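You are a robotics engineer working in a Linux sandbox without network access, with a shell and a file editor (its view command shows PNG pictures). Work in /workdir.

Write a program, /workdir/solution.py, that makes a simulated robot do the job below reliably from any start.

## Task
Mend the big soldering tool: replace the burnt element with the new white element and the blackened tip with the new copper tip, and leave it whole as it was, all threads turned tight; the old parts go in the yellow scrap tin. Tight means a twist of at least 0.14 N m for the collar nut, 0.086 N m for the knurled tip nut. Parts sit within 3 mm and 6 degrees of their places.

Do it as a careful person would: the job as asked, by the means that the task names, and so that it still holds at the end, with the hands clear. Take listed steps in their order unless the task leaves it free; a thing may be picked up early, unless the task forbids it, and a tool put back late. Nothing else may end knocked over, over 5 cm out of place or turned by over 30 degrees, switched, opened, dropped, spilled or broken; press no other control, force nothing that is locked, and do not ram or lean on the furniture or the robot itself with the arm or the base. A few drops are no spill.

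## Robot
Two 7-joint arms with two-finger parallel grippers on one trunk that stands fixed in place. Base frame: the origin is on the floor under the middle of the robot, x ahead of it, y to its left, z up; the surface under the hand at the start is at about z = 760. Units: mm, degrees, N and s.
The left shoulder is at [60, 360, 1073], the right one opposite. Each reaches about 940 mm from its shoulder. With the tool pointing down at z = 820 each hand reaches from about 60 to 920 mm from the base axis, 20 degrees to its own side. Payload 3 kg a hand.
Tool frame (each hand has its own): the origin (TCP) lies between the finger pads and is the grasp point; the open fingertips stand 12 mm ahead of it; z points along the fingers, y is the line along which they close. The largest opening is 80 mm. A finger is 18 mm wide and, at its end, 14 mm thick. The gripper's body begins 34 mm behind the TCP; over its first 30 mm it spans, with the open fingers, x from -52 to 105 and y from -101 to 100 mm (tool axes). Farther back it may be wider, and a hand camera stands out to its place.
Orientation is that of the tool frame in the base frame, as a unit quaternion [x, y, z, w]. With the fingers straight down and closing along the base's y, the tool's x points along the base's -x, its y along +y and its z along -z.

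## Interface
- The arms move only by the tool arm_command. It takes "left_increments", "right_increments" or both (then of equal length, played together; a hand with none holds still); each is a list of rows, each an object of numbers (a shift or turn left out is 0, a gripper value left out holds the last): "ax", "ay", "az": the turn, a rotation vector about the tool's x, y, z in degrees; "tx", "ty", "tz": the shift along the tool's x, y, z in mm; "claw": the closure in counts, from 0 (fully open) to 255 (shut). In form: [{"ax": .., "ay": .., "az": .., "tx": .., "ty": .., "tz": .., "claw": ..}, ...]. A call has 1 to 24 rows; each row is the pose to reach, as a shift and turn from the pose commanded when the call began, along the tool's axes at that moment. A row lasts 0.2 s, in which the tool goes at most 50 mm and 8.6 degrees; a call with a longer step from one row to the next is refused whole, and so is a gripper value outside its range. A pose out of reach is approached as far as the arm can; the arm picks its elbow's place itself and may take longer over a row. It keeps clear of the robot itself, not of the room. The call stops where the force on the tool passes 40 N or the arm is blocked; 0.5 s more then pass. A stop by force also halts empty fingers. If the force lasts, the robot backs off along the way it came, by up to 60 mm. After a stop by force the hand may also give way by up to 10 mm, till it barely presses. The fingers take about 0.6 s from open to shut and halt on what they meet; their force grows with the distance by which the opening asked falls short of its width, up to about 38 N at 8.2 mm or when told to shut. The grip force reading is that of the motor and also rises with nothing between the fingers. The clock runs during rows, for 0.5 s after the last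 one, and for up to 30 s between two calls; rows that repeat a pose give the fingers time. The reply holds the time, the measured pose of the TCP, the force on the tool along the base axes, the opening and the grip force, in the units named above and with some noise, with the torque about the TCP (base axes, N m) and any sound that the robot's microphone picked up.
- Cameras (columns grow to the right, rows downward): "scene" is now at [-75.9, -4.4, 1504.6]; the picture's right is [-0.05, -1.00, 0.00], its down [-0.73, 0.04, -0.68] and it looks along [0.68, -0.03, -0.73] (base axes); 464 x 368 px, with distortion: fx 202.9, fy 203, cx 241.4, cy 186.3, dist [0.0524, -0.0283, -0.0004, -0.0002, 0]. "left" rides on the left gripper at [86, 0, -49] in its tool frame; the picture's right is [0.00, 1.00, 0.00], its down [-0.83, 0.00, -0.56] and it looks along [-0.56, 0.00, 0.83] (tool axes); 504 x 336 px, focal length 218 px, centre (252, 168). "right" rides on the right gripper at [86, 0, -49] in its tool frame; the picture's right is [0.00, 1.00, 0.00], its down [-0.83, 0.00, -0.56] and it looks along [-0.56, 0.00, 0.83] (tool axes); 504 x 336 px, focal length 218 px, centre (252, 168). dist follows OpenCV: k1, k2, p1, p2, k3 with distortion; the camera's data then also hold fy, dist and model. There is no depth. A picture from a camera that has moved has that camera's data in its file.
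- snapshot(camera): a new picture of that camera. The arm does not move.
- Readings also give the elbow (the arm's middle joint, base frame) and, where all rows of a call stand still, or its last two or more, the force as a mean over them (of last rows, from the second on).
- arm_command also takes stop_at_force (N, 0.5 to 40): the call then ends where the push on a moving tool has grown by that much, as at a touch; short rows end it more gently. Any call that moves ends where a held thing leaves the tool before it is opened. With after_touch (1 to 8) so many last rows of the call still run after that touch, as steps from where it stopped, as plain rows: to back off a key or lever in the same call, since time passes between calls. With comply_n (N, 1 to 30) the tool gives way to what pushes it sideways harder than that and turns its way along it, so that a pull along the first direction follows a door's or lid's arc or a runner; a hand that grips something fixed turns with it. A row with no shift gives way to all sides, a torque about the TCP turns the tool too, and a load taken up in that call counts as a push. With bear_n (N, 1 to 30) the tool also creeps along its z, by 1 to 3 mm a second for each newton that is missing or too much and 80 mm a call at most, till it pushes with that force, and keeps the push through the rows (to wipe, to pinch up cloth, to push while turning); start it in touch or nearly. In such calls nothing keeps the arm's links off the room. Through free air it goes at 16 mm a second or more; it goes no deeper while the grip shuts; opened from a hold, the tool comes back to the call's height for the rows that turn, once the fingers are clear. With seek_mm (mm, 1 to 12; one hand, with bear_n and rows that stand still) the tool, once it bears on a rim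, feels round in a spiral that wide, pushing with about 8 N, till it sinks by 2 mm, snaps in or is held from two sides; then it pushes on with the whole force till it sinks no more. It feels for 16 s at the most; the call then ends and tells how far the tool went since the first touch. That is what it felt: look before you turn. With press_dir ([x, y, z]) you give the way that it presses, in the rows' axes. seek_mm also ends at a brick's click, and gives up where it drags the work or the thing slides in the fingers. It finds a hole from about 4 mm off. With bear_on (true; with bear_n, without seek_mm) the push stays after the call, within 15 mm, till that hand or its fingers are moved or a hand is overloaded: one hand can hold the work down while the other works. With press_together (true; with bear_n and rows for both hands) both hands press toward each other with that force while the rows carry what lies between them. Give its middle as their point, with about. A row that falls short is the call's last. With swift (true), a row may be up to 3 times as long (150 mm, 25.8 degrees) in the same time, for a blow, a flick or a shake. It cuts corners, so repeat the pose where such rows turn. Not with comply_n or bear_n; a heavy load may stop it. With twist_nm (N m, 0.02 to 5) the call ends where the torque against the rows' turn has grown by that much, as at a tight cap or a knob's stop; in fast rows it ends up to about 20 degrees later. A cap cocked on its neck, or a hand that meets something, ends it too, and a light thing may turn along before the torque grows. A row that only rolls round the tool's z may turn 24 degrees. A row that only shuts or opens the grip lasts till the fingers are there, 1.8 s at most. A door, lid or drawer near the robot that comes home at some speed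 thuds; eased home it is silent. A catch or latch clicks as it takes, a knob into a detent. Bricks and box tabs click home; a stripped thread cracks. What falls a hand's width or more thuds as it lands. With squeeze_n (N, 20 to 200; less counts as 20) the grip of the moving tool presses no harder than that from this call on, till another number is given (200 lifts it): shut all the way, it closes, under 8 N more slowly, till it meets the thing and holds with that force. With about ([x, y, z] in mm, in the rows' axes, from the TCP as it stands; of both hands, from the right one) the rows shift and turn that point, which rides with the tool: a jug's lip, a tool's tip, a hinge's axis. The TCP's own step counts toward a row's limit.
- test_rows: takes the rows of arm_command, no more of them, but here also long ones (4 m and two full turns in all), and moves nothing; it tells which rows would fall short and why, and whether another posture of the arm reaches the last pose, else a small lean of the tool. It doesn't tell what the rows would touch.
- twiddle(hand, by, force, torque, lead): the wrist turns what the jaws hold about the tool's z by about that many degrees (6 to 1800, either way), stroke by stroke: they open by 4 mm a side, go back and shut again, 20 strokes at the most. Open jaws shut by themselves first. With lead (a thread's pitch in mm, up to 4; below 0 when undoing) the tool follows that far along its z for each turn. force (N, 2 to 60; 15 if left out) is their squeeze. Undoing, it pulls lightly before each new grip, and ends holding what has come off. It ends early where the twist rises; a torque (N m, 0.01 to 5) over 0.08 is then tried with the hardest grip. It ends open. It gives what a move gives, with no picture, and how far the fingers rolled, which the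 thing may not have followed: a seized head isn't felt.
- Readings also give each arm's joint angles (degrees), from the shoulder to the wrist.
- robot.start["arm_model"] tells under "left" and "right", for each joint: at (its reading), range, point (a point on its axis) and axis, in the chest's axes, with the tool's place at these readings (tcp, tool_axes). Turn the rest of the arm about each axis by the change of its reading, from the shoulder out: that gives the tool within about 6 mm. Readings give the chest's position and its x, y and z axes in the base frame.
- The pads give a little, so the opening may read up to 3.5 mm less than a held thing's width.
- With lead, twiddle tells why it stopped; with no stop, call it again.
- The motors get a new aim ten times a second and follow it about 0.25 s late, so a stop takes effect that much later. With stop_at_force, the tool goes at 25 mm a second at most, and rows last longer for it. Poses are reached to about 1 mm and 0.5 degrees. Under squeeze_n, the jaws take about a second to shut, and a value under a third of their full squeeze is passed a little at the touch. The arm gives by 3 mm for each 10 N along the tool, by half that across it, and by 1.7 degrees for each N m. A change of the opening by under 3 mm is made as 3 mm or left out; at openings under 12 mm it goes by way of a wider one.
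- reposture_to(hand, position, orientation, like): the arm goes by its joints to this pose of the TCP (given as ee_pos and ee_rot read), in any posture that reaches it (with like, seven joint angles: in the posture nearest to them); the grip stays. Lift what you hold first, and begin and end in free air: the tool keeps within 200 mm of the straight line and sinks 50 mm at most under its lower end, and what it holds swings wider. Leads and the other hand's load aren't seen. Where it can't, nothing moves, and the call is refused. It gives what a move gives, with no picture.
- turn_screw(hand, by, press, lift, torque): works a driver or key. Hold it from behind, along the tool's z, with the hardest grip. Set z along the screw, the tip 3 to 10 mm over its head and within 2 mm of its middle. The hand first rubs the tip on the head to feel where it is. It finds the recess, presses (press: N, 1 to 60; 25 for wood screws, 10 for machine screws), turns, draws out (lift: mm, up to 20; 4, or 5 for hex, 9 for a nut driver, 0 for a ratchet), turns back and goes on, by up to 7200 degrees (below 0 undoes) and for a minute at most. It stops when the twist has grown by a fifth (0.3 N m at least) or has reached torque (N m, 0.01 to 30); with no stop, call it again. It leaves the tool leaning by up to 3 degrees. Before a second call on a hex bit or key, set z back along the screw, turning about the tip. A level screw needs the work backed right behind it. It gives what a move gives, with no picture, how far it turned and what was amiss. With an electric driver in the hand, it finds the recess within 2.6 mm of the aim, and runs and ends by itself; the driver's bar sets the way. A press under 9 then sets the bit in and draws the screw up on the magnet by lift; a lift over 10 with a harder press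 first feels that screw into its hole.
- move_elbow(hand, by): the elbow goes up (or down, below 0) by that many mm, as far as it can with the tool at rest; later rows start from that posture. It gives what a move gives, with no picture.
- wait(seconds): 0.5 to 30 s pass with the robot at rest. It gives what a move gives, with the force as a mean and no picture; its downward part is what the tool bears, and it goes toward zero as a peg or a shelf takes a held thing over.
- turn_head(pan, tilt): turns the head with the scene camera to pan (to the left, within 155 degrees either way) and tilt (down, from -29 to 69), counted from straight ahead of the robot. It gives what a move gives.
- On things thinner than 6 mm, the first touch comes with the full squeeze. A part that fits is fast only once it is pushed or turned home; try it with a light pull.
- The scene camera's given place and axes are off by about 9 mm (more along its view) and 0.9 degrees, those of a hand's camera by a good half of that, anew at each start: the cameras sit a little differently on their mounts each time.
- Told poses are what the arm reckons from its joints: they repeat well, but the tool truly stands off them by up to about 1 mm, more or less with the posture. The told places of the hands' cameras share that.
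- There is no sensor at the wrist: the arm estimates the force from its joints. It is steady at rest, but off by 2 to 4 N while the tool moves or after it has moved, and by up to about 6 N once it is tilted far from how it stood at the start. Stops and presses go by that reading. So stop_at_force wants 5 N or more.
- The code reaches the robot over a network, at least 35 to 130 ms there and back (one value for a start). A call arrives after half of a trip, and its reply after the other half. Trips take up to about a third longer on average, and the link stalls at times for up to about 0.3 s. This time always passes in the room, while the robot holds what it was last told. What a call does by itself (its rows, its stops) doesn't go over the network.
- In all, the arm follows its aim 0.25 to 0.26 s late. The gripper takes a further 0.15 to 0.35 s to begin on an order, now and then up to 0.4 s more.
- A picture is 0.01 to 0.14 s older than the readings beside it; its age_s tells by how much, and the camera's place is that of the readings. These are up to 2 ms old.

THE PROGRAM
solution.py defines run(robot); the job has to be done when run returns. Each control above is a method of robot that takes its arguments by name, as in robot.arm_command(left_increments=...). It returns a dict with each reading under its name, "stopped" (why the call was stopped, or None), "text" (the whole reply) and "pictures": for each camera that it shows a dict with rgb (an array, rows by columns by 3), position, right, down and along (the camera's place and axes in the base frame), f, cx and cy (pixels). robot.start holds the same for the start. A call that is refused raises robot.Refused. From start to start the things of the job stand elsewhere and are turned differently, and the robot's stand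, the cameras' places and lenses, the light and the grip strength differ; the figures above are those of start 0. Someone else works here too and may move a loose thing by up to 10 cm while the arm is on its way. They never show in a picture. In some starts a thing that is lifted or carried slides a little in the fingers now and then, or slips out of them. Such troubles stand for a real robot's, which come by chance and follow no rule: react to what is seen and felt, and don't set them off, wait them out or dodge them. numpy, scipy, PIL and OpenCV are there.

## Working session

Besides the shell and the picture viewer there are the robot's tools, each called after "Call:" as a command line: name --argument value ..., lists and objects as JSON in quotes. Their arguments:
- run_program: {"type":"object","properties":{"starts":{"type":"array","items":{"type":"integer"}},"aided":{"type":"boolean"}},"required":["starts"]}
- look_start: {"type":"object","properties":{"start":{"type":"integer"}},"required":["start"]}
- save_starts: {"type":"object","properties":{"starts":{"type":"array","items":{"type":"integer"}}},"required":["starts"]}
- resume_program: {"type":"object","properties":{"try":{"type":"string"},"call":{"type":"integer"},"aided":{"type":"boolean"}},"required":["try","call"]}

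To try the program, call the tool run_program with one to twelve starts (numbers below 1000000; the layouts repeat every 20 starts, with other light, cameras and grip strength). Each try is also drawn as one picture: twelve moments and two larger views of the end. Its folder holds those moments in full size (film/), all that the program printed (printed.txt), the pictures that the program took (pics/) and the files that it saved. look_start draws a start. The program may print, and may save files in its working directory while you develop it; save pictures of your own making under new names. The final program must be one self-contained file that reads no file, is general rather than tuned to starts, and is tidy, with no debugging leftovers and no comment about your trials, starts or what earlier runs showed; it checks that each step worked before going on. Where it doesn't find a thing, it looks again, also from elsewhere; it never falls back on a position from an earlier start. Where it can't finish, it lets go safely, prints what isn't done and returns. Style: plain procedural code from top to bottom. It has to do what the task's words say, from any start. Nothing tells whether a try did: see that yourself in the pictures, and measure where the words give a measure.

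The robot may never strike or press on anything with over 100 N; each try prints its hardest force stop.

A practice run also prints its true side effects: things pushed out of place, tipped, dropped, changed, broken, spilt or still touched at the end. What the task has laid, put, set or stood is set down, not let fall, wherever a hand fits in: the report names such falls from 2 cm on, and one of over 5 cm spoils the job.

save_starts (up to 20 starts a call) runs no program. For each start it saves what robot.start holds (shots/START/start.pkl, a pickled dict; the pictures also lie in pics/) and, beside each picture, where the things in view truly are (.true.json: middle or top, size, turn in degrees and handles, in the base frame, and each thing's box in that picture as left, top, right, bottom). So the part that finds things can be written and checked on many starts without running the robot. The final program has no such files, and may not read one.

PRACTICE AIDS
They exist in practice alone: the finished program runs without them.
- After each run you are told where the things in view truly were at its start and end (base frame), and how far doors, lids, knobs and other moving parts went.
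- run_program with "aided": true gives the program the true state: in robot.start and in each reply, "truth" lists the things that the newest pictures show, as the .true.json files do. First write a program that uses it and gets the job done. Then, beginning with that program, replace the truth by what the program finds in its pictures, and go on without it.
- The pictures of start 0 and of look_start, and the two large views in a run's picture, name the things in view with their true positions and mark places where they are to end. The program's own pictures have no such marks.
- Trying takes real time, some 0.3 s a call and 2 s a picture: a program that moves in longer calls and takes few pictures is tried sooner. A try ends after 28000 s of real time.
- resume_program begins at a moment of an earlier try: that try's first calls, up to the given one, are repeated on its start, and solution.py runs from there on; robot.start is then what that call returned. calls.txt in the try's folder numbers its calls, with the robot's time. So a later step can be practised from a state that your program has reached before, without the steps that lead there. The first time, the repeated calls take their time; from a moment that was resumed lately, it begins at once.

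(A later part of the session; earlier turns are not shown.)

```bash
cd /workdir && for s in 200 201 202 204; do echo == $s; grep -E "^  # (TEST|FORCED|DROPPED|SEARCH|INSPECT|PINCH|STOOD|GIVEUP|CHANGES|MAKE|MISSED|STUCK)" runs/048_start$s/log.txt | cut -c1-230; done
```

```text
== 200
  # TEST tip nut
  # SEARCH tip nut [ 430.8 -274.6  759.9] 0.46
  # CHANGES 428,-274:0.112
  # INSPECT tip nut [ 430.8 -274.6  759.9] 95 up 0.45 last 0.17 0.45 [ 430.7 -274.1  760. ] 0/-90; 0.20 [ 436.3 -270.3  768.9] -150/-0; 0.20 [ 422.9 -276.1  768.8] 15/-0; true [ 432. -274.  760.] yaw 38 tilt 0
  # FORCED SLIP tip nut 16
  # DROPPED tip nut [ 429.9 -274.3 1035.1] true [ -495.9 -1021.7 -1039.1] yaw -148 tilt 90
  # SEARCH tip nut [ 565.9 -342.   760.2] 0.12
  # CHANGES 329,-228:0.041 339,-176:0.026
  # INSPECT tip nut [ 329.8 -228.3  759.6] 95 up 0.04 last 0.03 0.05 [ 306.1 -234.   770.2] 45/-0; 0.05 [ 306.6 -250.2  770.5] 30/-0; 0.05 [ 329.4 -223.3  769.9] -135/-0; true [  -66. -1296.    -4.] yaw -148 tilt 90
  # INSPECT tip nut [ 339.8 -176.3  759.6] 95 up 0.03 last 0.04 0.07 [ 338.8 -171.9  769.8] 135/-0; 0.06 [ 326.1 -169.6  769.8] -45/-0; 0.04 [ 351.  -158.8  776.1] 0/90; true [  -66. -1296.    -4.] yaw -148 tilt 90
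  # SEARCH tip nut [ 531.6 -107.3  760. ] 0.13
  # CHANGES 613,-300:0.141 619,-90:0.111 501,-90:0.052 327,-226:0.045 457,-376:0.037 577,-286:0.030 365,-272:0.027 355,-260:0.027 337,-176:0.027
  # INSPECT tip nut [619.8 -90.3 759.6] 205 up 0.06 last 0.06 0.11 [629.  -75.1 770.5] -45/-0; 0.10 [611.6 -94.8 769.8] -135/-0; 0.09 [593.5 -99.2 769.8] 45/-0; true [  -66. -1296.    -4.] yaw -148 tilt 90
  # INSPECT tip nut [ 457.8 -376.3  759.6] 275.0 up 0.06 last 0.06 0.16 [ 448.3 -392.1  770.2] 45/-0; 0.11 [ 452.2 -372.4  769.6] -135/-0; 0.10 [ 478.4 -379.8  769.7] -150/-0; true [  -66. -1296.    -4.] yaw -148 tilt 90
  # INSPECT tip nut [ 365.8 -272.3  759.6] 95 up 0.04 last 0.02 0.07 [ 370.6 -278.1  769.9] -135/-0; 0.07 [ 358.6 -290.9  770.4] 45/-0; 0.07 [ 340.5 -294.   769.8] 30/-0; true [  -66. -1296.    -4.] yaw -148 tilt 90
  # INSPECT tip nut [ 355.8 -260.3  759.6] 95 up 0.05 last 0.03 0.06 [ 356.3 -266.5  769.6] -135/-0; 0.05 [ 333.8 -267.7  769.8] 45/-0; 0.05 [ 342.8 -253.7  759.7] 0/-90; true [  -66. -1296.    -4.] yaw -148 tilt 90
  # SEARCH tip nut [ 599.4 -138.6  759.5] 0.12
  # CHANGES 406,-107:0.069 632,118:0.057 388,-127:0.046 706,-21:0.043 504,-93:0.042 568,18:0.039 328,-227:0.037 740,14:0.036 530,-337:0.035 430,-85:0.035 690,-35:0.035 648,-269:0.034
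  # INSPECT tip nut [ 406.3 -107.2  759.6] 95 up 0.03 last 0.03 0.07 [ 413.8 -101.3  770.3] 135/-0; 0.06 [406.4 -88.6 770.2] -45/-0; 0.04 [384.9 -90.4 770.2] -60/-0; true [  -66. -1296.    -4.] yaw -148 tilt 90
  # INSPECT tip nut [632.3 118.8 759.6] 95 up 0.04 last 0.03 0.07 [624.1 129.2 770.5] -45/-0; 0.06 [634.8 119.3 771. ] 135/-0; 0.04 [636.7 127.3 759.6] 0/-90; true [  -66. -1296.    -4.] yaw -148 tilt 90
  # INSPECT tip nut [ 388.3 -127.2  759.6] 95 up 0.03 last 0.03 0.07 [ 398.  -117.5  770.6] 135/-0; 0.06 [ 388.1 -107.4  769.8] -45/-0; 0.03 [ 394.8 -110.9  759.5] 0/-90; true [  -66. -1296.    -4.] yaw -148 tilt 90
  # INSPECT tip nut [706.3 -21.2 759.6] 95 up 0.05 last 0.04 0.06 [725.6 -22.5 769.4] 135/-0; 0.05 [725.4 -23.7 769.5] 120/-0; 0.05 [723.2 -23.  759.7] 0/-90; true [  -66. -1296.    -4.] yaw -148 tilt 90
  # INSPECT tip nut [568.3  18.8 759.6] 95 up 0.03 last 0.03 0.05 [569.9  11.5 770. ] -135/-0; 0.04 [569.6   9.6 770. ] -120/-0; 0.03 [559.9  16.3 759.1] 0/-90; true [  -66. -1296.    -4.] yaw -148 tilt 90
  # INSPECT tip nut [740.3  14.8 759.6] 95 up 0.08 last 0.11 0.13 [746.7   2.2 768.6] -45/-0; 0.11 [751.3  -3.7 777.1] 0/90; 0.10 [758.1   2.9 768.8] -135/-0; true [  -66. -1296.    -4.] yaw -148 tilt 90
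  # INSPECT tip nut [430.3 -85.2 759.6] 95 up 0.03 last 0.03 0.08 [430.2 -80.6 770. ] 135/-0; 0.07 [418.7 -67.2 769.8] -45/-0; 0.03 [426.3 -83.8 759.6] 0/-90; true [  -66. -1296.    -4.] yaw -148 tilt 90
  # INSPECT tip nut [690.3 -35.2 759.6] 95 up 0.07 last 0.07 0.09 [700.2 -44.2 769.2] -45/-0; 0.07 [700.7 -40.5 776.1] 0/90; 0.07 [700.4 -43.2 759.7] 0/-90; true [  -66. -1296.    -4.] yaw -148 tilt 90
  # TESTFAIL tip nut GiveUp('the tip nut is not to be found on the bench')
  # TEST sleeve
  # FORCED SLIP sleeve 5
  # DROPPED sleeve [ 394.5 -226.7 1034.2] true [ -61.5    9.7 -278.2] yaw -97 tilt 93
  # SEARCH sleeve [ 301.  -186.2  759.6] 0.13
  # CHANGES 334,-212:0.074 334,-232:0.032
  # INSPECT sleeve [ 334.5 -212.7  759.6] 95 up 0.10 last 0.06 0.23 [ 340.3 -218.3  766.8] 165/4; 0.17 [ 322.3 -213.1  766.9] -15/4; 0.17 [ 340.6 -215.6  766.6] 180/4; true [ 333. -217.  756.] yaw -97 tilt 93
  # INSPECT sleeve [ 334.5 -232.7  759.6] 95 up 0.07 last 0.05 0.22 [ 340.4 -217.6  766.7] 165/4; 0.19 [ 340.6 -215.5  766.7] 180/4; 0.17 [ 322.5 -212.9  766.5] -15/4; true [ 333. -217.  756.] yaw -97 tilt 93
  # PINCH sleeve -3.1 10.1 165.0 -1.0
  # STOOD sleeve 18.7 (np.float64(17.862505623604328), 0.0) 113.46118749255828 32.0 true [ 0.7 -0.7 -2.4] yaw -168 tilt 60
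  # SEARCH sleeve [ 314.  -173.4  760.6] 0.12
  # CHANGES 392,-217:0.061 330,-229:0.029
  # INSPECT sleeve [ 392.3 -217.3  759.6] 95 up 0.13 last 0.08 0.21 [ 395.9 -228.3  767.1] 120/4; 0.18 [ 386.9 -211.4  766.1] -60/4; 0.18 [ 394.3 -229.   766.4] 105/4; true [ 392. -221.  756.] yaw -155 tilt 93
  # INSPECT sleeve [ 330.3 -229.3  759.6] 95 up 0.06 last 0.05 0.06 [ 328.5 -243.4  759.9] 0/-90; 0.05 [ 328.  -243.4  777.7] 0/90; 0.04 [ 333.4 -228.7  766.4] -135/4; true [ 392. -221.  756.] yaw -155 tilt 93
  # SEARCH sleeve [ 302.4 -185.1  760.1] 0.12
  # CHANGES 392,-217:0.058 502,-91:0.050 468,-87:0.031 558,-65:0.030 330,-231:0.030
  # INSPECT sleeve [468.3 -87.3 759.6] 205 up 0.11 last 0.12 0.12 [479.1 -80.9 778.8] 0/90; 0.12 [472.9 -85.  765.9] -150/4; 0.11 [478.7 -81.1 760.9] 0/-90; true [ 392. -221.  756.] yaw -155 tilt 93
  # SEARCH sleeve [ 533.8 -171.1  759.3] 0.19
  # CHANGES 392,-221:0.124 406,-107:0.074 632,118:0.057 614,102:0.052 598,-35:0.044 706,-21:0.043 572,16:0.043 740,14:0.040 700,-235:0.039 504,-93:0.038 490,-369:0.037 342,-171:0.037
  # INSPECT sleeve [ 406.3 -107.2  759.6] 95 up 0.05 last 0.03 0.05 [ 385.8 -109.7  766.5] -60/4; 0.05 [ 385.3 -111.6  766.3] -45/4; 0.05 [ 401.5 -103.4  759.2] 0/-90; true [ 392. -221.  756.] yaw -155 tilt 93
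  # INSPECT sleeve [632.3 118.8 759.6] 95 up 0.07 last 0.04 0.07 [645.1 128.4 758.7] 0/-90; 0.05 [620.1 123.2 765.8] 120/4; 0.04 [625.1 128.1 766.3] -45/4; true [ 392. -221.  756.] yaw -155 tilt 93
  # INSPECT sleeve [614.3 102.8 759.6] 95 up 0.06 last 0.03 0.06 [593.3  95.9 766.2] -45/4; 0.06 [618.3  87.  759.3] 0/-90; 0.05 [608.8 111.9 767. ] 135/4; true [ 392. -221.  756.] yaw -155 tilt 93
  # INSPECT sleeve [598.3 -35.2 759.6] 205 up 0.15 last 0.15 0.15 [586.2 -24.7 761. ] 0/-90; 0.15 [586.1 -25.  779.3] 0/90; 0.11 [591.9 -30.8 767.1] 150/4; true(old) [ 392. -221.  756.] yaw -155 tilt 93
  # INSPECT sleeve [706.3 -21.2 759.6] 95 up 0.05 last 0.05 0.09 [730.1 -38.8 767.2] 135/4; 0.07 [696.5 -31.1 767. ] -45/4; 0.06 [722.7 -44.5 766.8] 120/4; true(old) [ 392. -221.  756.] yaw -155 tilt 93
  # INSPECT sleeve [572.3  16.8 759.6] 95 up 0.05 last 0.02 0.05 [577.8   7.5 759.8] 0/-90; 0.03 [574.4  -4.8 766.1] 60/4; 0.03 [569.8  -1.5 766.3] 45/4; true [ 392. -221.  756.] yaw -155 tilt 93
  # INSPECT sleeve [740.3  14.8 759.6] 95 up 0.11 last 0.11 0.12 [759.1  -8.7 766.5] 135/4; 0.11 [743.5   8.8 759.1] 0/-90; 0.11 [743.9   8.2 777.5] 0/90; true(old) [ 392. -221.  756.] yaw -155 tilt 93
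  # INSPECT sleeve [ 342.3 -171.2  759.6] 95 up 0.06 last 0.03 0.06 [ 346.3 -158.2  759.5] 0/-90; 0.04 [ 340.9 -154.8  766.7] -45/4; 0.03 [ 343.  -152.9  766.7] -60/4; true [ 392. -221.  756.] yaw -155 tilt 93
  # TESTFAIL sleeve GiveUp('the sleeve is not to be found on the bench')
  # TEST new tip
  # FORCED SLIP new tip 3
  # DROPPED new tip [ 685.2  -63.4 1033.9] true [ -55.2   16.4 -278.9] yaw -23 tilt 97
  # SEARCH new tip [713.3 -35.  759.2] 0.23
  # CHANGES 589,-45:0.115 631,-37:0.113 623,-57:0.112 601,-27:0.108 683,-45:0.079 701,-27:0.074 739,12:0.061 781,-5:0.053 665,-59:0.044 727,-63:0.039 703,-85:0.037 745,-39:0.037
  # INSPECT new tip [713.3 -35.  759.2] 95 up 0.07 last 0.01 0.07 [775.6  13.8 769.6] -132/8; 0.07 [675.9 -58.2 743.2] 0/-90; 0.06 [752.4  -3.7 769.5] -126/8; true [630. -47. 755.] yaw -23 tilt 97
  # INSPECT new tip [589.1 -45.5 759.6] 175 up 0.12 last 0.03 0.23 [640.7 -20.4 769.3] -114/8; 0.15 [637.9 -19.2 769.1] -108/8; 0.12 [650.3  -5.1 769.1] -120/8; true [630. -47. 755.] yaw -23 tilt 97
  # INSPECT new tip [631.1 -37.5 759.6] 175 up 0.12 last 0.01 0.22 [640.3 -20.8 769.3] -114/8; 0.16 [637.5 -19.6 768.9] -108/8; 0.12 [586.6 -24.4 744.3] 0/-90; true [630. -47. 755.] yaw -23 tilt 97
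  # INSPECT new tip [623.1 -57.5 759.6] 175 up 0.14 last 0.02 0.22 [640.5 -20.6 769.5] -114/8; 0.16 [638.1 -19.4 769.5] -108/8; 0.14 [586.8 -24.2 744. ] 0/-90; true [630. -47. 755.] yaw -23 tilt 97
  # INSPECT new tip [601.1 -27.5 759.6] 175 up 0.09 last 0.02 0.23 [640.5 -20.7 769.3] -114/8; 0.16 [637.7 -19.1 769.6] -108/8; 0.12 [650.2  -4.7 769.4] -120/8; true [630. -47. 755.] yaw -23 tilt 97
  # INSPECT new tip [683.1 -45.5 759.6] 95 up 0.08 last 0.01 0.09 [647.7  -3.1 768.5] -114/8; 0.09 [640.8  -0.8 768.5] -102/8; 0.08 [646.2 -85.3 742.8] 0/-90; true [630. -47. 755.] yaw -23 tilt 97
  # INSPECT new tip [701.1 -27.5 759.6] 95 up 0.06 last 0.01 0.06 [741.3   5.5 743.5] 0/-90; 0.06 [636.  -97.2 768.9] 48/8; 0.05 [638.  -90.8 769.2] 42/8; true [630. -47. 755.] yaw -23 tilt 97
  # INSPECT new tip [739.1  12.5 759.6] 95 up 0.06 last 0.02 0.06 [745.4  11.4 743.6] 0/-90; 0.05 [748.1  -1.2 770. ] -138/8; 0.05 [747.1   1.  769.4] -126/8; true [630. -47. 755.] yaw -23 tilt 97
  # TESTFAIL new tip GiveUp('a move was stopped: out of reach')
  # TEST barrel
  # FORCED SLIP barrel 6
  # DROPPED barrel [ 475.1 -293.2 1034.9] true [ -19.1    5.2 -274.9] yaw -104 tilt 0
  # SEARCH barrel [ 454.3 -287.7  759.5] 0.47
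  # CHANGES 461,-301:0.123 439,-293:0.089 395,-223:0.062 539,-325:0.031
  # INSPECT barrel [ 454.3 -287.7  759.5] 95 up 0.47 last 0.05 0.47 [ 454.7 -287.3  760.2] 0/-90; 0.09 [ 436.4 -294.9  779.6] 24/-0; 0.08 [ 465.2 -282.1  779. ] -156/-0; true [ 456. -288.  760.] yaw -104 tilt 0
  # TESTOK barrel
  # TEST spacer
  # FORCED SLIP spacer 22
  # DROPPED spacer [ 385.3 -168.8 1034.8] true [  55.7   14.8 -274.8] yaw -55 tilt 180
  # SEARCH spacer [ 440.3 -154.1  759.2] 0.35
  # CHANGES 466,-288:0.325 442,-152:0.156 394,-218:0.059
  # INSPECT spacer [ 440.3 -154.1  759.2] 130 up 0.24 last 0.40 0.40 [ 440.2 -153.8  775.5] 0/90; 0.24 [ 440.5 -154.1  758.4] 0/-90; 0.09 [ 449.1 -152.1  773.4] -150/-0; true [ 441. -154.  760.] yaw -55 tilt 180
  # TESTFAIL spacer GiveUp('a move was stopped: out of reach')
  # TEST new element
  # FORCED SLIP new element 5
  # DROPPED new element [ 655.2  -91.9 1035.1] true [ -12.2  -20.1 -280.1] yaw -89 tilt 118
  # SEARCH new element [713.4 -35.8 758.2] 0.18
  # CHANGES 541,-29:0.193 597,-29:0.160 563,-63:0.113 623,-57:0.110 633,-35:0.103 685,-45:0.092 743,12:0.068 545,-193:0.055 647,-115:0.054 703,-81:0.047 763,-21:0.041 725,-59:0.038
  # INSPECT new element [597.5 -29.5 759.6] 175 up 0.08 last 0.05 0.18 [558.  -81.  769.5] 60/4; 0.17 [589.2 -23.1 768.7] -120/4; 0.17 [638.3 -16.7 767.8] -108/4; true [ 643. -112.  755.] yaw -89 tilt 118
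  # INSPECT new element [623.5 -57.5 759.6] 175 up 0.09 last 0.02 0.18 [638.1 -16.6 767.9] -108/4; 0.17 [648.9  -1.3 768.2] -114/4; 0.16 [590.  -21.1 769. ] -120/4; true [ 643. -112.  755.] yaw -89 tilt 118
  # INSPECT new element [633.5 -35.5 759.6] 130 up 0.05 last 0.01 0.17 [641.9 -17.9 767.2] -114/4; 0.17 [638.4 -15.9 767.7] -108/4; 0.15 [617.7 -82.2 768.1] 72/4; true [ 643. -112.  755.] yaw -89 tilt 118
  # INSPECT new element [685.5 -45.5 759.6] 95 up 0.08 last -0.00 0.10 [698.2 -31.  767.2] 42/4; 0.09 [683.1 -50.8 767.9] -138/4; 0.09 [639.6 -94.3 768.2] 48/4; true [ 643. -112.  755.] yaw -89 tilt 118
  # INSPECT new element [743.5  12.5 759.6] 95 up 0.06 last 0.01 0.10 [748.9  11.2 768.6] -144/4; 0.10 [746.8  13.1 769. ] -138/4; 0.09 [744.9  16.9 768.3] -132/4; true [ 643. -112.  755.] yaw -89 tilt 118
  # INSPECT new element [ 545.5 -193.5  759.6] 205 up 0.10 last 0.02 0.18 [ 557.5 -194.7  766.2] 138/4; 0.14 [ 510.8 -148.   766.3] -48/4; 0.14 [ 546.8 -203.7  767.7] 132/4; true [ 643. -112.  755.] yaw -89 tilt 118
  # INSPECT new element [ 647.5 -115.5  759.6] 175 up 0.10 last 0.01 0.18 [ 618.5 -134.1  765.7] 132/4; 0.15 [647.5 -78.6 768. ] -108/4; 0.15 [571.2 -86.8 766.6] -42/4; true [ 643. -112.  755.] yaw -89 tilt 118
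  # INSPECT new element [703.5 -81.5 759.6] 275.0 up 0.10 last 0.01 0.13 [709.7 -70.2 768. ] -138/4; 0.13 [706.6 -72.7 767.6] 48/4; 0.12 [720.6 -62.2 767.6] 54/4; true [ 643. -112.  755.] yaw -89 tilt 118
  # INSPECT new element [763.5 -21.5 759.6] 275.0 up 0.07 last 0.01 0.12 [726.4 -55.5 767.6] 54/4; 0.12 [759.7  -0.1 768. ] -132/4; 0.12 [727.9 -56.8 767.7] 60/4; true [ 643. -112.  755.] yaw -89 tilt 118
  # INSPECT new element [725.5 -59.5 759.6] 275.0 up 0.10 last 0.02 0.13 [710.6 -69.  768. ] -138/4; 0.12 [725.4 -56.7 767.4] 54/4; 0.12 [722.1 -57.1 767.7] 48/4; true [ 643. -112.  755.] yaw -89 tilt 118
  # SEARCH new element [713.3 -35.6 758.2] 0.18
  # CHANGES 483,-285:0.390 541,-29:0.181 471,-93:0.133 487,-107:0.128 503,-115:0.118 623,-57:0.105 631,-35:0.095 599,-33:0.091 547,-81:0.066 689,-37:0.061 691,-225:0.057 703,-23:0.053
  # INSPECT new element [471.5 -93.5 759.6] 175 up 0.07 last 0.04 0.16 [471.2 -81.4 767.6] 60/4; 0.15 [ 533.2 -119.1  768.2] 150/4; 0.15 [ 529.1 -122.9  768. ] 144/4; true [ 643. -112.  755.] yaw -89 tilt 118
  # INSPECT new element [ 487.5 -107.5  759.6] 175 up 0.10 last 0.05 0.14 [ 511.2 -158.4  767.3] 48/4; 0.14 [ 528.7 -122.3  768.3] 144/4; 0.13 [ 532.1 -117.9  768.9] 150/4; true [ 643. -112.  755.] yaw -89 tilt 118
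  # INSPECT new element [ 503.5 -115.5  759.6] 175 up 0.13 last 0.06 0.18 [ 530.3 -120.6  767.9] 54/4; 0.17 [ 534.4 -122.9  767.5] 60/4; 0.14 [ 527.2 -122.   768.2] 144/4; true [ 643. -112.  755.] yaw -89 tilt 118
  # INSPECT new element [703.5 -23.5 759.6] 95 up 0.05 last -0.00 0.11 [696.3 -32.7 767.2] 42/4; 0.09 [688.5 -45.8 768.1] -138/4; 0.09 [723.6  -4.5 768. ] -132/4; true [ 643. -112.  755.] yaw -89 tilt 118
  # SEARCH new element [ 586.7 -171.4  759.8] 0.18
  # CHANGES 488,-293:0.266 462,-317:0.178 476,-317:0.166 532,-45:0.164 460,-291:0.160 392,-221:0.148 432,-155:0.147 454,-339:0.121 640,-21:0.109 624,-53:0.092 406,-107:0.077 626,112:0.060
  # INSPECT new element [ 462.3 -317.2  759.6] 275.0 up 0.15 last 0.04 0.15 [ 479.8 -277.9  739.6] 0/-90; 0.11 [ 486.7 -383.9  768. ] 48/4; 0.11 [ 483.3 -380.7  768. ] 42/4; true [ 643. -112.  755.] yaw -89 tilt 118
  # INSPECT new element [ 460.3 -291.2  759.6] 95 up 0.12 last 0.02 0.12 [ 462.3 -302.8  739. ] 0/-90; 0.07 [ 518.  -276.3  767.6] -138/4; 0.06 [ 513.  -270.7  767.3] -132/4; true [ 643. -112.  755.] yaw -89 tilt 118
  # INSPECT new element [ 454.3 -339.2  759.6] 275.0 up 0.11 last 0.06 0.11 [ 491.1 -299.8  739.8] 0/-90; 0.09 [ 480.6 -378.5  768.2] 48/4; 0.09 [ 519.9 -331.4  767.6] -132/4; true [ 643. -112.  755.] yaw -89 tilt 118
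  # INSPECT new element [640.3 -21.2 759.6] 95 up 0.04 last -0.00 0.17 [638.3 -16.1 767.9] -108/4; 0.16 [641.5 -17.8 767.8] -114/4; 0.15 [616.3 -81.6 767.2] 72/4; true [ 643. -112.  755.] yaw -89 tilt 118
< truncated lines 112-182 >
...16:0.040 329,-52:0.030 365,-14:0.028
  # INSPECT spacer [ 365.7 -202.7  761. ] 95 up 0.12 last 0.12 0.12 [ 368.8 -204.5  774.6] 120/-0; 0.12 [ 368.  -194.8  760.8] 0/-90; 0.12 [ 368.5 -195.7  775.4] 0/90; true [ 319. -104.  756.] yaw 33 tilt 90
  # INSPECT spacer [ 349.7 -176.7  761. ] 95 up 0.13 last 0.11 0.13 [ 351.5 -176.6  759.9] 0/-90; 0.11 [ 351.6 -176.7  775.9] 0/90; 0.10 [ 344.  -173.6  775.5] -45/-0; true [ 319. -104.  756.] yaw 33 tilt 90
  # INSPECT spacer [ 371.7 -180.7  761. ] 95 up 0.10 last 0.09 0.12 [ 384.8 -162.2  775.7] -135/-0; 0.12 [ 371.9 -172.2  775.4] 45/-0; 0.10 [ 358.  -175.9  760.3] 0/-90; true [ 319. -104.  756.] yaw 33 tilt 90
  # INSPECT spacer [ 317.7 -100.7  761. ] 95 up 0.12 last 0.10 0.30 [316.8 -97.1 775.2] -60/-0; 0.24 [ 324.6 -111.1  775.4] 120/-0; 0.14 [ 325.7 -108.8  774.7] 135/-0; true [ 319. -104.  756.] yaw 33 tilt 90
  # MAKE ROOM spacer ['barrel', 'spacer']
  # SEARCH spacer [ 416.6 -232.9  761.6] 0.18
  # CHANGES 402,-211:0.283 426,-223:0.127 318,-99:0.078 324,-57:0.035 266,-115:0.034 366,-11:0.031 284,-97:0.029
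  # INSPECT spacer [ 426.8 -224.   761. ] 275.0 up 0.22 last 0.22 0.22 [ 414.4 -218.7  760.9] 0/-90; 0.22 [ 413.  -218.5  778. ] 0/90; 0.15 [ 418.5 -239.5  775.5] 120/-0; true [ 319. -104.  756.] yaw 33 tilt 90
  # INSPECT spacer [ 318.8 -100.   761. ] 95 up 0.10 last 0.09 0.28 [317.  -97.4 775.4] -60/-0; 0.23 [ 325.  -111.4  775.5] 120/-0; 0.13 [ 325.5 -109.5  774.9] 135/-0; true [ 319. -104.  756.] yaw 33 tilt 90
  # INSPECT spacer [324.8 -58.  761. ] 95 up 0.06 last 0.04 0.06 [319.7 -59.8 761. ] 0/-90; 0.04 [319.4 -60.  776.7] 0/90; 0.04 [306.5 -32.9 775.4] -60/-0; true [ 319. -104.  756.] yaw 33 tilt 90
  # INSPECT spacer [ 266.8 -116.   761. ] 95 up 0.05 last 0.03 0.05 [ 264.6 -112.8  760.2] 0/-90; 0.03 [ 252.4 -109.4  775.7] 120/-0; 0.03 [ 269.3 -109.2  776.9] 0/90; true [ 319. -104.  756.] yaw 33 tilt 90
  # INSPECT spacer [366.8 -12.  761. ] 95 up 0.06 last 0.04 0.06 [366.2 -12.2 760.4] 0/-90; 0.04 [365.  -12.  776.9] 0/90; 0.03 [346.9   8.  775.3] -60/-0; true [ 319. -104.  756.] yaw 33 tilt 90
  # INSPECT spacer [284.8 -98.  761. ] 95 up 0.06 last 0.03 0.10 [260.3 -75.7 774.3] -45/-0; 0.06 [288.2 -90.7 760.7] 0/-90; 0.04 [300.1 -89.4 775.6] -60/-0; true [ 319. -104.  756.] yaw 33 tilt 90
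  # PINCH spacer -2.0 28.9 120.0 20.0
  # STOOD spacer 15.1 (16.0, 0.0) 93.46847435775081 -48.0 true [-0.5  0.1 -2.3] yaw -67 tilt 20
  # SEARCH spacer [ 360.7 -191.1  761.2] 0.52
  # CHANGES 395,-225:0.100 401,-209:0.098 361,-185:0.094 363,-197:0.094 417,-211:0.084 273,-167:0.030 479,-207:0.027 435,-287:0.026
  # INSPECT spacer [ 360.7 -191.1  761.2] 95 up 0.45 last 0.26 0.45 [ 360.6 -191.2  760.8] 0/-90; 0.26 [ 360.5 -191.3  776.5] 0/90; 0.09 [ 368.7 -194.1  774. ] 165/-0; true [ 359. -191.  760.] yaw -68 tilt 0
  # TESTOK spacer
  # TEST new element
  # FORCED SLIP new element 16
  # DROPPED new element [ 587.1  -20.8 1035.6] true [  58.9   18.8 -281.6] yaw -57 tilt 94
  # SEARCH new element [646.   33.7 760.1] 0.19
  # CHANGES 551,82:0.173 673,-3:0.161 533,90:0.160 607,46:0.123 661,14:0.122 487,62:0.103 675,76:0.084 487,-43:0.084 601,-37:0.077 477,-119:0.074 499,98:0.066 635,98:0.059
  # INSPECT new element [673.1  -3.3 761. ] 275.0 up 0.13 last 0.04 0.34 [623.1 -21.9 769.3] 36/4; 0.24 [626.1 -25.6 769.5] 42/4; 0.23 [672.9  19.5 769.5] -138/4; true [646.  -2. 754.] yaw -57 tilt 94
  # MAKE ROOM new element []
  # TESTFAIL new element GiveUp('there is no room for the hand round the new element')
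== 202
  # TEST tip nut
  # FORCED SLIP tip nut 2
  # DROPPED tip nut [ 390.5 -229.1 1035.9] true [ 116.5   32.1 -275.9] yaw -105 tilt 0
  # SEARCH tip nut [ 506.5 -196.8  761.2] 0.37
  # CHANGES 502,-197:0.208 312,-263:0.025
  # INSPECT tip nut [ 506.5 -196.8  761.2] 275.0 up 0.51 last 0.49 0.51 [ 506.7 -196.8  761.5] 0/-90; 0.49 [ 506.6 -196.8  777.9] 0/90; 0.17 [ 503.  -191.   771.1] -45/-0; true [ 507. -197.  760.] yaw -105 tilt 0
  # TESTOK tip nut
  # TEST sleeve
  # FORCED SLIP sleeve 13
  # DROPPED sleeve [ 435.7 -229.5 1036.3] true [  -85.7  -510.5 -1040.3] yaw -101 tilt 93
  # SEARCH sleeve [422.7 -93.7 760.4] 0.12
  # CHANGES 391,-229:0.140
  # SEARCH sleeve [423.6 -93.8 760.4] 0.12
  # CHANGES 389,-229:0.140 629,-129:0.101 603,-129:0.074 313,-267:0.039 311,-243:0.033 555,-241:0.028 381,-281:0.026
  # INSPECT sleeve [ 313.6 -267.6  760.8] 95 up 0.06 last 0.03 0.07 [ 313.3 -282.9  766.6] 105/4; 0.06 [ 317.8 -276.2  760.9] 0/-90; 0.05 [ 319.5 -277.9  768. ] -120/4; true [ 350. -740.   -4.] yaw -101 tilt 93
  # INSPECT sleeve [ 311.6 -243.6  760.8] 95 up 0.05 last 0.05 0.06 [ 285.1 -258.8  766.9] 30/4; 0.05 [ 295.6 -238.3  761.2] 0/-90; 0.05 [ 302.1 -229.   779.2] 0/90; true [ 350. -740.   -4.] yaw -101 tilt 93
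  # INSPECT sleeve [ 555.6 -241.6  760.8] 275.0 up 0.07 last 0.15 0.16 [ 563.  -226.2  768. ] 0/4; 0.15 [ 570.9 -242.4  779.9] 0/90; 0.14 [ 565.  -239.6  768.6] 180/4; true [ 350. -740.   -4.] yaw -101 tilt 93
  # INSPECT sleeve [ 381.6 -281.6  760.8] 95 up 0.04 last 0.04 0.05 [ 387.  -287.7  766.7] -75/4; 0.05 [ 381.4 -287.6  766.5] -90/4; 0.04 [ 367.3 -290.7  761. ] 0/-90; true [ 350. -740.   -4.] yaw -101 tilt 93
  # SEARCH sleeve [470.7  36.8 761.1] 0.19
  # CHANGES 389,-241:0.296 393,-225:0.259 719,-117:0.053 449,-279:0.044 315,-39:0.043 313,-65:0.040 431,110:0.039 329,-273:0.037 467,-279:0.035 509,194:0.030
  # INSPECT sleeve [ 449.7 -279.7  760.8] 95 up 0.04 last 0.04 0.04 [ 437.4 -286.9  778.7] 0/90; 0.04 [ 462.3 -291.9  761. ] 0/-90; 0.03 [ 458.1 -287.6  766.7] -90/4; true [ 350. -740.   -4.] yaw -101 tilt 93
  # INSPECT sleeve [315.7 -39.7 760.8] 175 up 0.05 last 0.06 0.07 [303.  -51.1 766.9] 0/4; 0.06 [302.3 -50.4 780.1] 0/90; 0.05 [323.3 -26.4 761.1] 0/-90; true [ 350. -740.   -4.] yaw -101 tilt 93
  # INSPECT sleeve [313.7 -65.7 760.8] 130 up 0.03 last 0.05 0.05 [303.1 -53.6 778.9] 0/90; 0.04 [304.9 -78.  767.2] 0/4; 0.03 [307.5 -79.4 768.3] -165/4; true [ 350. -740.   -4.] yaw -101 tilt 93
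  # INSPECT sleeve [ 329.7 -273.7  760.8] 95 up 0.06 last 0.03 0.06 [ 324.9 -287.4  760.7] 0/-90; 0.05 [ 310.3 -293.4  767.1] 60/4; 0.04 [ 327.5 -298.6  767.3] 105/4; true [ 350. -740.   -4.] yaw -101 tilt 93
  # INSPECT sleeve [ 467.7 -279.7  760.8] 95 up 0.06 last 0.05 0.06 [ 480.  -295.9  760.4] 0/-90; 0.05 [ 469.8 -287.3  778.6] 0/90; 0.02 [ 462.8 -303.4  767.5] 105/4; true [ 350. -740.   -4.] yaw -101 tilt 93
  # INSPECT sleeve [509.7 194.3 760.8] 275.0 up 0.07 last 0.03 0.08 [492.1 176.6 767.9] 15/4; 0.08 [494.9 181.3 767.2] 0/4; 0.08 [491.4 190.5 767.2] 45/4; true [ 350. -740.   -4.] yaw -101 tilt 93
  # TESTFAIL sleeve GiveUp('the sleeve is not to be found on the bench')
  # TEST new tip
  # FORCED SLIP new tip 22
  # DROPPED new tip [ 478.8   89.2 1036.1] true [  48.2   22.8 -283.1] yaw -27 tilt 96
  # SEARCH new tip [480.1 130.2 760.3] 0.24
  # CHANGES 410,169:0.181 406,145:0.159 514,97:0.131 532,123:0.110 376,113:0.046 376,153:0.042 594,-24:0.037 508,185:0.031 426,199:0.031 376,131:0.031 406,199:0.025
  # INSPECT new tip [480.1 130.2 760.3] 95 up 0.10 last 0.02 0.21 [511.1  87.1 770.3] 60/8; 0.19 [509.2  88.1 770.2] 54/8; 0.11 [448.6 198.  770.9] -96/8; true [527. 112. 753.] yaw -27 tilt 96
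  # INSPECT new tip [514.8  97.2 760.8] 275.0 up 0.20 last 0.06 0.20 [479.9  89.7 744.5] 0/-90; 0.12 [512.7  86.9 770.4] 60/8; 0.12 [504.5  70.4 769.6] 66/8; true [527. 112. 753.] yaw -27 tilt 96
  # TESTFAIL new tip GiveUp('a move was stopped: stopped in row 14 (right hand): the force on the tool passed its limit at 40 N (the readings are from after the stop); the commanded pose is now the measured one')
  # TEST barrel
  # FORCED SLIP barrel 18
  # DROPPED barrel [ 495.3 -220.  1035.9] true [ -11.3   -6.  -275.9] yaw -69 tilt 0
  # SEARCH barrel [ 483.1 -226.4  760.2] 0.43
  # CHANGES 388,-229:0.140 494,-239:0.100 470,-233:0.097 478,-213:0.092 584,-123:0.045 616,-125:0.043
  # INSPECT barrel [ 483.1 -226.4  760.2] 95 up 0.43 last 0.05 0.43 [ 483.3 -226.2  760.6] 0/-90; 0.09 [ 514.  -292.8  780.6] 84/-0; 0.08 [ 493.  -220.8  780.8] -150/-0; true [ 484. -226.  760.] yaw -69 tilt 0
  # TESTOK barrel
  # TEST spacer
  # FORCED SLIP spacer 11
  # DROPPED spacer [ 345.4 -196.4 1037.1] true [  20.6   10.4 -277.1] yaw -99 tilt 0
  # SEARCH spacer [ 365.9 -186.3  760.5] 0.45
  # CHANGES 391,-228:0.141 361,-188:0.098 465,-212:0.039
  # INSPECT spacer [ 365.9 -186.3  760.5] 95 up 0.39 last 0.22 0.39 [ 365.7 -186.3  761.1] 0/-90; 0.22 [ 365.7 -187.   775.9] 0/90; 0.08 [ 373.3 -178.8  774.5] -135/-0; true [ 366. -186.  760.] yaw -99 tilt 0
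  # TESTOK spacer
  # TEST new element
  # FORCED SLIP new element 6
  # DROPPED new element [ 479.6   50.3 1035.2] true [ -41.6   17.7 -279.2] yaw -35 tilt 94
  # SEARCH new element [479.7 129.4 759.8] 0.16
  # CHANGES 405,149:0.199 409,169:0.186 531,121:0.115 519,101:0.113 441,75:0.059 497,37:0.057 375,113:0.053 429,59:0.046 431,45:0.045 377,153:0.041 375,133:0.039 589,143:0.035
  # TESTFAIL new element GiveUp('a move was stopped: stopped in row 14 (right hand): the force on the tool passed its limit at 40 N (the readings are from after the stop); the commanded pose is now the measured one')
== 204
  # TEST tip nut
  # FORCED SLIP tip nut 14
  # DROPPED tip nut [ 430.2 -191.4 1034.6] true [ 115.8   40.4 -274.6] yaw 35 tilt 90
  # SEARCH tip nut [ 542.2 -153.   760.2] 0.24
  # CHANGES 543,-149:0.193 367,-193:0.035 465,-309:0.026
  # INSPECT tip nut [ 542.2 -153.   760.2] 205 up 0.32 last 0.36 0.36 [ 544.9 -151.1  777.7] 0/90; 0.32 [ 545.  -150.8  761.9] 0/-90; 0.27 [ 541.5 -143.9  770.6] -60/-0; true [ 546. -151.  760.] yaw 35 tilt 90
  # PINCH tip nut -0.9 16.7 30.0 32.0
  # SEARCH tip nut [ 488.8 -108.1  760.8] 0.36
  # CHANGES 488,-107:0.158 592,-271:0.031
  # INSPECT tip nut [ 488.8 -108.1  760.8] 205 up 0.34 last 0.38 0.38 [ 488.  -108.5  777.4] 0/90; 0.34 [ 487.9 -108.3  760.4] 0/-90; 0.28 [ 484.5 -101.1  770.5] -60/-0; true [ 490. -108.  760.] yaw 28 tilt 90
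  # PINCH tip nut -0.8 17.0 60.0 32.0
  # SEARCH tip nut [ 484.6 -110.2  759.8] 0.33
  # CHANGES 485,-106:0.158
  # INSPECT tip nut [ 484.6 -110.2  759.8] 205 up 0.30 last 0.33 0.33 [ 486.6 -110.   777.2] 0/90; 0.30 [ 482.2 -117.1  770.8] 60/-0; 0.30 [ 487.  -111.5  759.4] 0/-90; true [ 487. -110.  760.] yaw 60 tilt 90
  # PINCH tip nut -1.1 17.0 30.0 32.0
  # SEARCH tip nut [ 485.6 -109.   760.2] 0.38
  # CHANGES 486,-108:0.161
  # INSPECT tip nut [ 485.6 -109.   760.2] 205 up 0.35 last 0.38 0.38 [ 486.2 -109.6  777.6] 0/90; 0.35 [ 486.3 -109.4  760.9] 0/-90; 0.28 [ 482.3 -102.3  770.3] -60/-0; true [ 487. -110.  760.] yaw 30 tilt 90
  # PINCH tip nut -1.3 20.5 -60.0 32.0
  # STOOD tip nut 14.6 (16.0, 0.0) 115.18630070449814 -48.0 true [ 0.2  0.8 -0.2] yaw -156 tilt 169
  # SEARCH tip nut [ 429.2 -192.1  760.3] 0.47
  # CHANGES 429,-190:0.149 371,-202:0.034
  # INSPECT tip nut [ 429.2 -192.1  760.3] 95 up 0.38 last 0.47 0.47 [ 429.3 -192.   775.9] 0/90; 0.38 [ 429.7 -192.2  760.6] 0/-90; 0.20 [ 434.8 -197.4  768.7] 135/-0; true [ 430. -192.  760.] yaw -157 tilt 180
  # PINCH tip nut -1.0 20.5 -60.0 32.0
  # STOOD tip nut 14.8 (16.0, 0.0) 115.18630070449814 -48.0 true [-0.1  1.1 -1.6] yaw 23 tilt 100
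  # SEARCH tip nut [ 437.7 -193.1  760.1] 0.35
  # CHANGES 439,-191:0.163 371,-199:0.033
  # INSPECT tip nut [ 437.7 -193.1  760.1] 95 up 0.25 last 0.29 0.29 [ 436.9 -192.2  777.4] 0/90; 0.29 [ 433.7 -185.4  770.7] -60/-0; 0.26 [ 441.8 -199.7  770.2] 120/-0; true [ 439. -192.  756.] yaw 25 tilt 90
  # INSPECT tip nut [ 371.1 -199.1  760.2] 95 up 0.04 last 0.03 0.05 [ 372.2 -207.8  770.7] -150/-0; 0.04 [ 366.8 -223.   769.8] 45/-0; 0.04 [ 362.9 -202.   760.2] 0/-90; true [ 439. -192.  756.] yaw 25 tilt 90
  # PINCH tip nut -1.1 20.5 -60.0 32.0
  # STOOD tip nut 14.8 (16.0, 0.0) 115.18630070449814 -48.0 true [-0.6  1.  -0.4] yaw -121 tilt 171
  # SEARCH tip nut [ 429.9 -192.9  760.5] 0.47
  # CHANGES 429,-193:0.158 371,-203:0.036
  # INSPECT tip nut [ 429.9 -192.9  760.5] 95 up 0.40 last 0.47 0.47 [ 429.6 -193.2  775.8] 0/90; 0.40 [ 430.1 -192.9  760.9] 0/-90; 0.20 [ 424.3 -197.6  767.7] 45/-0; true(old) [ 433. -196.  762.] yaw -121 tilt 171
  # PINCH tip nut -1.2 20.2 -60.0 32.0
  # DROPPED tip nut [ 431.7 -191.4 1035.6] true [ -85.7 -414.6 -646.6] yaw -15 tilt 38
  # SEARCH tip nut [ 429.7 -285.5  759.9] 0.12
  # CHANGES
  # SEARCH tip nut [ 430.4 -285.6  760.1] 0.12
  # CHANGES 500,-11:0.039 520,4:0.038 568,-147:0.037 370,-203:0.033 624,2:0.027 480,-325:0.027 580,-277:0.026
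  # INSPECT tip nut [500.8 -11.4 760.2] 175 up 0.05 last 0.04 0.06 [493.1 -27.1 770.2] 135/-0; 0.05 [491.9   8.7 770.6] -45/-0; 0.05 [506.4  -5.3 760. ] 0/-90; true [  128. -1975.    -4.] yaw -90 tilt 90
  # INSPECT tip nut [520.8   4.6 760.2] 175 up 0.04 last 0.04 0.07 [517.1   8.7 770.1] 135/-0; 0.05 [505.1  20.4 770.4] -45/-0; 0.05 [499.7  29.6 769.5] -60/-0; true [  128. -1975.    -4.] yaw -90 tilt 90
  # INSPECT tip nut [ 568.8 -147.4  760.2] 275.0 up 0.15 last 0.15 0.18 [ 580.6 -134.9  770.1] -135/-0; 0.17 [ 569.8 -145.4  769.9] 45/-0; 0.15 [ 575.9 -139.4  776.5] 0/90; true [  128. -1975.    -4.] yaw -90 tilt 90
  # INSPECT tip nut [ 370.8 -203.4  760.2] 95 up 0.04 last 0.06 0.06 [ 379.3 -216.5  769.2] -135/-0; 0.06 [ 374.2 -220.6  778.5] 0/90; 0.05 [ 375.4 -214.1  770.3] -150/-0; true [  128. -1975.    -4.] yaw -90 tilt 90
  # INSPECT tip nut [624.8   2.6 760.2] 205 up 0.06 last 0.04 0.13 [602.6  10.5 770.7] 60/-0; 0.10 [604.    9.2 770.6] 75/-0; 0.09 [619.5  -0.4 770.4] 45/-0; true [  128. -1975.    -4.] yaw -90 tilt 90
  # INSPECT tip nut [ 480.8 -325.4  760.2] 275.0 up 0.07 last 0.06 0.12 [ 468.7 -341.4  770.3] 45/-0; 0.12 [ 481.4 -331.4  770.1] -135/-0; 0.08 [ 496.6 -324.8  770. ] -150/-0; true [  128. -1975.    -4.] yaw -90 tilt 90
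  # SEARCH tip nut [601.4  37.6 760.7] 0.14
  # CHANGES 444,-70:0.106 336,0:0.080 428,-90:0.080 538,-320:0.054 372,-146:0.048 688,-234:0.044 680,163:0.043 708,-246:0.043 366,-194:0.041 412,-106:0.040 388,-132:0.040 688,99:0.039
  # INSPECT tip nut [444.  -70.1 760.2] 95 up 0.04 last 0.02 0.05 [446.2 -69.3 770.6] 135/-0; 0.04 [441.9 -52.6 770.1] -45/-0; 0.04 [436.5 -59.8 760.3] 0/-90; true [  128. -1975.    -4.] yaw -90 tilt 90
  # INSPECT tip nut [336.   -0.1 760.2] 95 up 0.04 last 0.03 0.05 [344.5  -6.9 770.6] 105/-0; 0.04 [332.1 -10.9 760.2] 0/-90; 0.04 [348.3  -5.3 769.9] 135/-0; true [  128. -1975.    -4.] yaw -90 tilt 90
  # INSPECT tip nut [428.  -90.1 760.2] 95 up 0.05 last 0.03 0.08 [431.  -84.6 770.3] 135/-0; 0.05 [421.  -77.4 759.9] 0/-90; 0.05 [418.9 -73.  770.5] -45/-0; true [  128. -1975.    -4.] yaw -90 tilt 90
  # INSPECT tip nut [ 372.  -146.1  760.2] 95 up 0.04 last 0.02 0.06 [ 367.1 -148.8  770.4] 135/-0; 0.05 [ 357.  -139.1  770.2] -45/-0; 0.04 [ 360.7 -137.1  760.1] 0/-90; true [  128. -1975.    -4.] yaw -90 tilt 90
  # TESTFAIL tip nut GiveUp('a move was stopped: out of reach')
  # GIVEUP GiveUp('a move was stopped: out of reach')
```

```bash
cd /workdir
for d in runs/02[1-5]_* runs/03[46]_* runs/04[01345]_*; do grep -H -B1 -E "^  # DROPPED" $d/log.txt 2>/dev/null | grep DROPPED | cut -c1-170; done; ls runs | grep -E "^(02[1-5]|03[46]|04[01345])_" | wc -l
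```

```text
runs/025_start45/log.txt:  # DROPPED new element [622.1  15.3 856.4] true [ -0.1  -1.3 -86.4] yaw 22 tilt 0
runs/040_start87/log.txt:  # DROPPED spacer [ 454.2 -131.8 1035.2] true [ -40.2 -100.2 -278.2] yaw 88 tilt 140
runs/045_start193/log.txt:  # DROPPED new element [656.2 -21.6 852.4] true [  0.8   0.6 -92.4] yaw 25 tilt 1
79
```

```bash
cd /workdir && cat dev/v10.py | head -40; cat dev/v11.py | head -40; ls runs/046_start201 runs/046_start201/film | head -40
```

```text
from v8 import *
import warnings; warnings.simplefilter('ignore')
def flattened(view, places):
    shade = np.log(view["rgb"].astype(np.float32) + 30)
    detail = cv2.GaussianBlur(shade, (0, 0), 1.0) - cv2.GaussianBlur(shade, (0, 0), 12)
    detail[int(view["cy"]) + 56:, 130:-130] = np.nan
    return sample(detail, project(view, places), np.nan)
def news(before, now, around, reach):
    side = 2 * round(reach / 2) + 1
    places = (grid(reach, 2.0) + around).reshape(side, side, 3)
    old, new = ([flattened(view, places) for view in views] for views in (before, now))
    usual = np.nanmedian(old, axis=0)
    def unlike(flats):
        return np.array([cv2.GaussianBlur(np.abs(flat - usual).mean(2), (0, 0), 2) for flat in flats])
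    a = np.nanmin(unlike(new), axis=0); b = np.nanmedian(unlike(old), axis=0)
    return places, usual, a, b, np.sum(~np.isnan(np.array(old)[..., 0]), 0), new
if __name__=='__main__':
    rows=[]
    for run,ns,c in (('046_start204',(564,566,568),(431,-191,760)),('046_start201',(482,484,486),(407,-223,760)),('046_start210',(469,471,473),(442,-188,760)),('046_start210',(484,486,488),(530,-35,760))):
        m=mount_of(run); fs=sorted(int(os.path.basename(f).split('_')[0]) for f in glob.glob(f'/workdir/runs/{run}/pics/*_right.png'))[1:11]
        V=lambda ns:[prepared(runpic(run,n),m) for n in ns]
        P,u,a,b,n,new=news(V(fs),V(ns),np.array(c,float),270)
        g=lambda x,k:np.repeat(np.clip(np.nan_to_num(x)*k,0,255)[...,None],3,2)
        s=np.nan_to_num(a-2*b,nan=-1); s[n<3]=-1
        rows.append(np.hstack([np.clip(np.nan_to_num(u)*250+128,0,255),np.clip(np.nan_to_num(new[0])*250+128,0,255),g(n,25),g(a,1000),g(s,1500)]))
        o=[]
        for _ in range(6):
            p=P.reshape(-1,3)[s.argmax()]; o.append('%d,%d:%.3f'%(p[0],p[1],s.max())); s[np.linalg.norm(P-p,axis=2)<30]=-1
        print(run,*o)
    cv2.imwrite('/tmp/m.png',np.vstack(rows).astype(np.uint8)[...,::-1])
from v8 import *
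def maps(before, now, around, reach):
    side = 2 * round(reach / 2) + 1
    places = (grid(reach, 2.0) + around).reshape(side, side, 3)
    old, new = (np.ma.stack([flattened(view, places) for view in views]) for views in (before, now))
    usual = np.ma.median(old, axis=0)
    noise, change = (abs(flats - usual).mean(3) for flats in (old, new))
    noise = cv2.GaussianBlur(np.where(noise.count(0) >= 3, noise.mean(0).filled(1), 1), (0, 0), 2.0)
    change = cv2.GaussianBlur(change.min(0).filled(0), (0, 0), 2.0)
    return places, noise, change
rows=[]
for run,ns,c,ax in (('046_start204',(564,566,568),(431,-191,760),(601,-106)),('046_start201',(482,484,486),(407,-223,760),(495,-71)),('046_start210',(469,471,473),(442,-188,760),(530,-35)),('046_start210',(484,486,488),(530,-35,760),(530,-35))):
    m=mount_of(run); fs=sorted(int(os.path.basename(f).split('_')[0]) for f in glob.glob(f'/workdir/runs/{run}/pics/*_right.png'))[1:11]
    V=lambda ns:[prepared(runpic(run,n),m) for n in ns]
    P,n,ch=maps(V(fs),V(ns),np.array(c,float),270)
    g=lambda x,k:cv2.applyColorMap(np.clip(x*k,0,255).astype(np.uint8),cv2.COLORMAP_JET)
    lo=np.percentile(n,10); print(run,lo)
    count,lab,st,_=cv2.connectedComponentsWithStats((n<1.8*lo).astype(np.uint8)); top=(lab==1+st[1:,4].argmax()).astype(np.uint8)
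    top=cv2.dilate(top,np.ones((9,9)))
    rows.append(np.hstack([g(n,255/0.05),g(ch,255/0.2),g(top,200),g((ch-n)*top,255/0.2)]))
cv2.imwrite('/tmp/m.png',np.vstack(rows))
runs/046_start201:
calls.txt
film
film.png
pics
printed.txt
solution.py

runs/046_start201/film:
00_0s.png
01_32s.png
02_57s.png
03_91s.png
04_130s.png
05_181s.png
06_227s.png
07_322s.png
08_447s.png
09_585s.png
10_649s.png
11_729s.png
```

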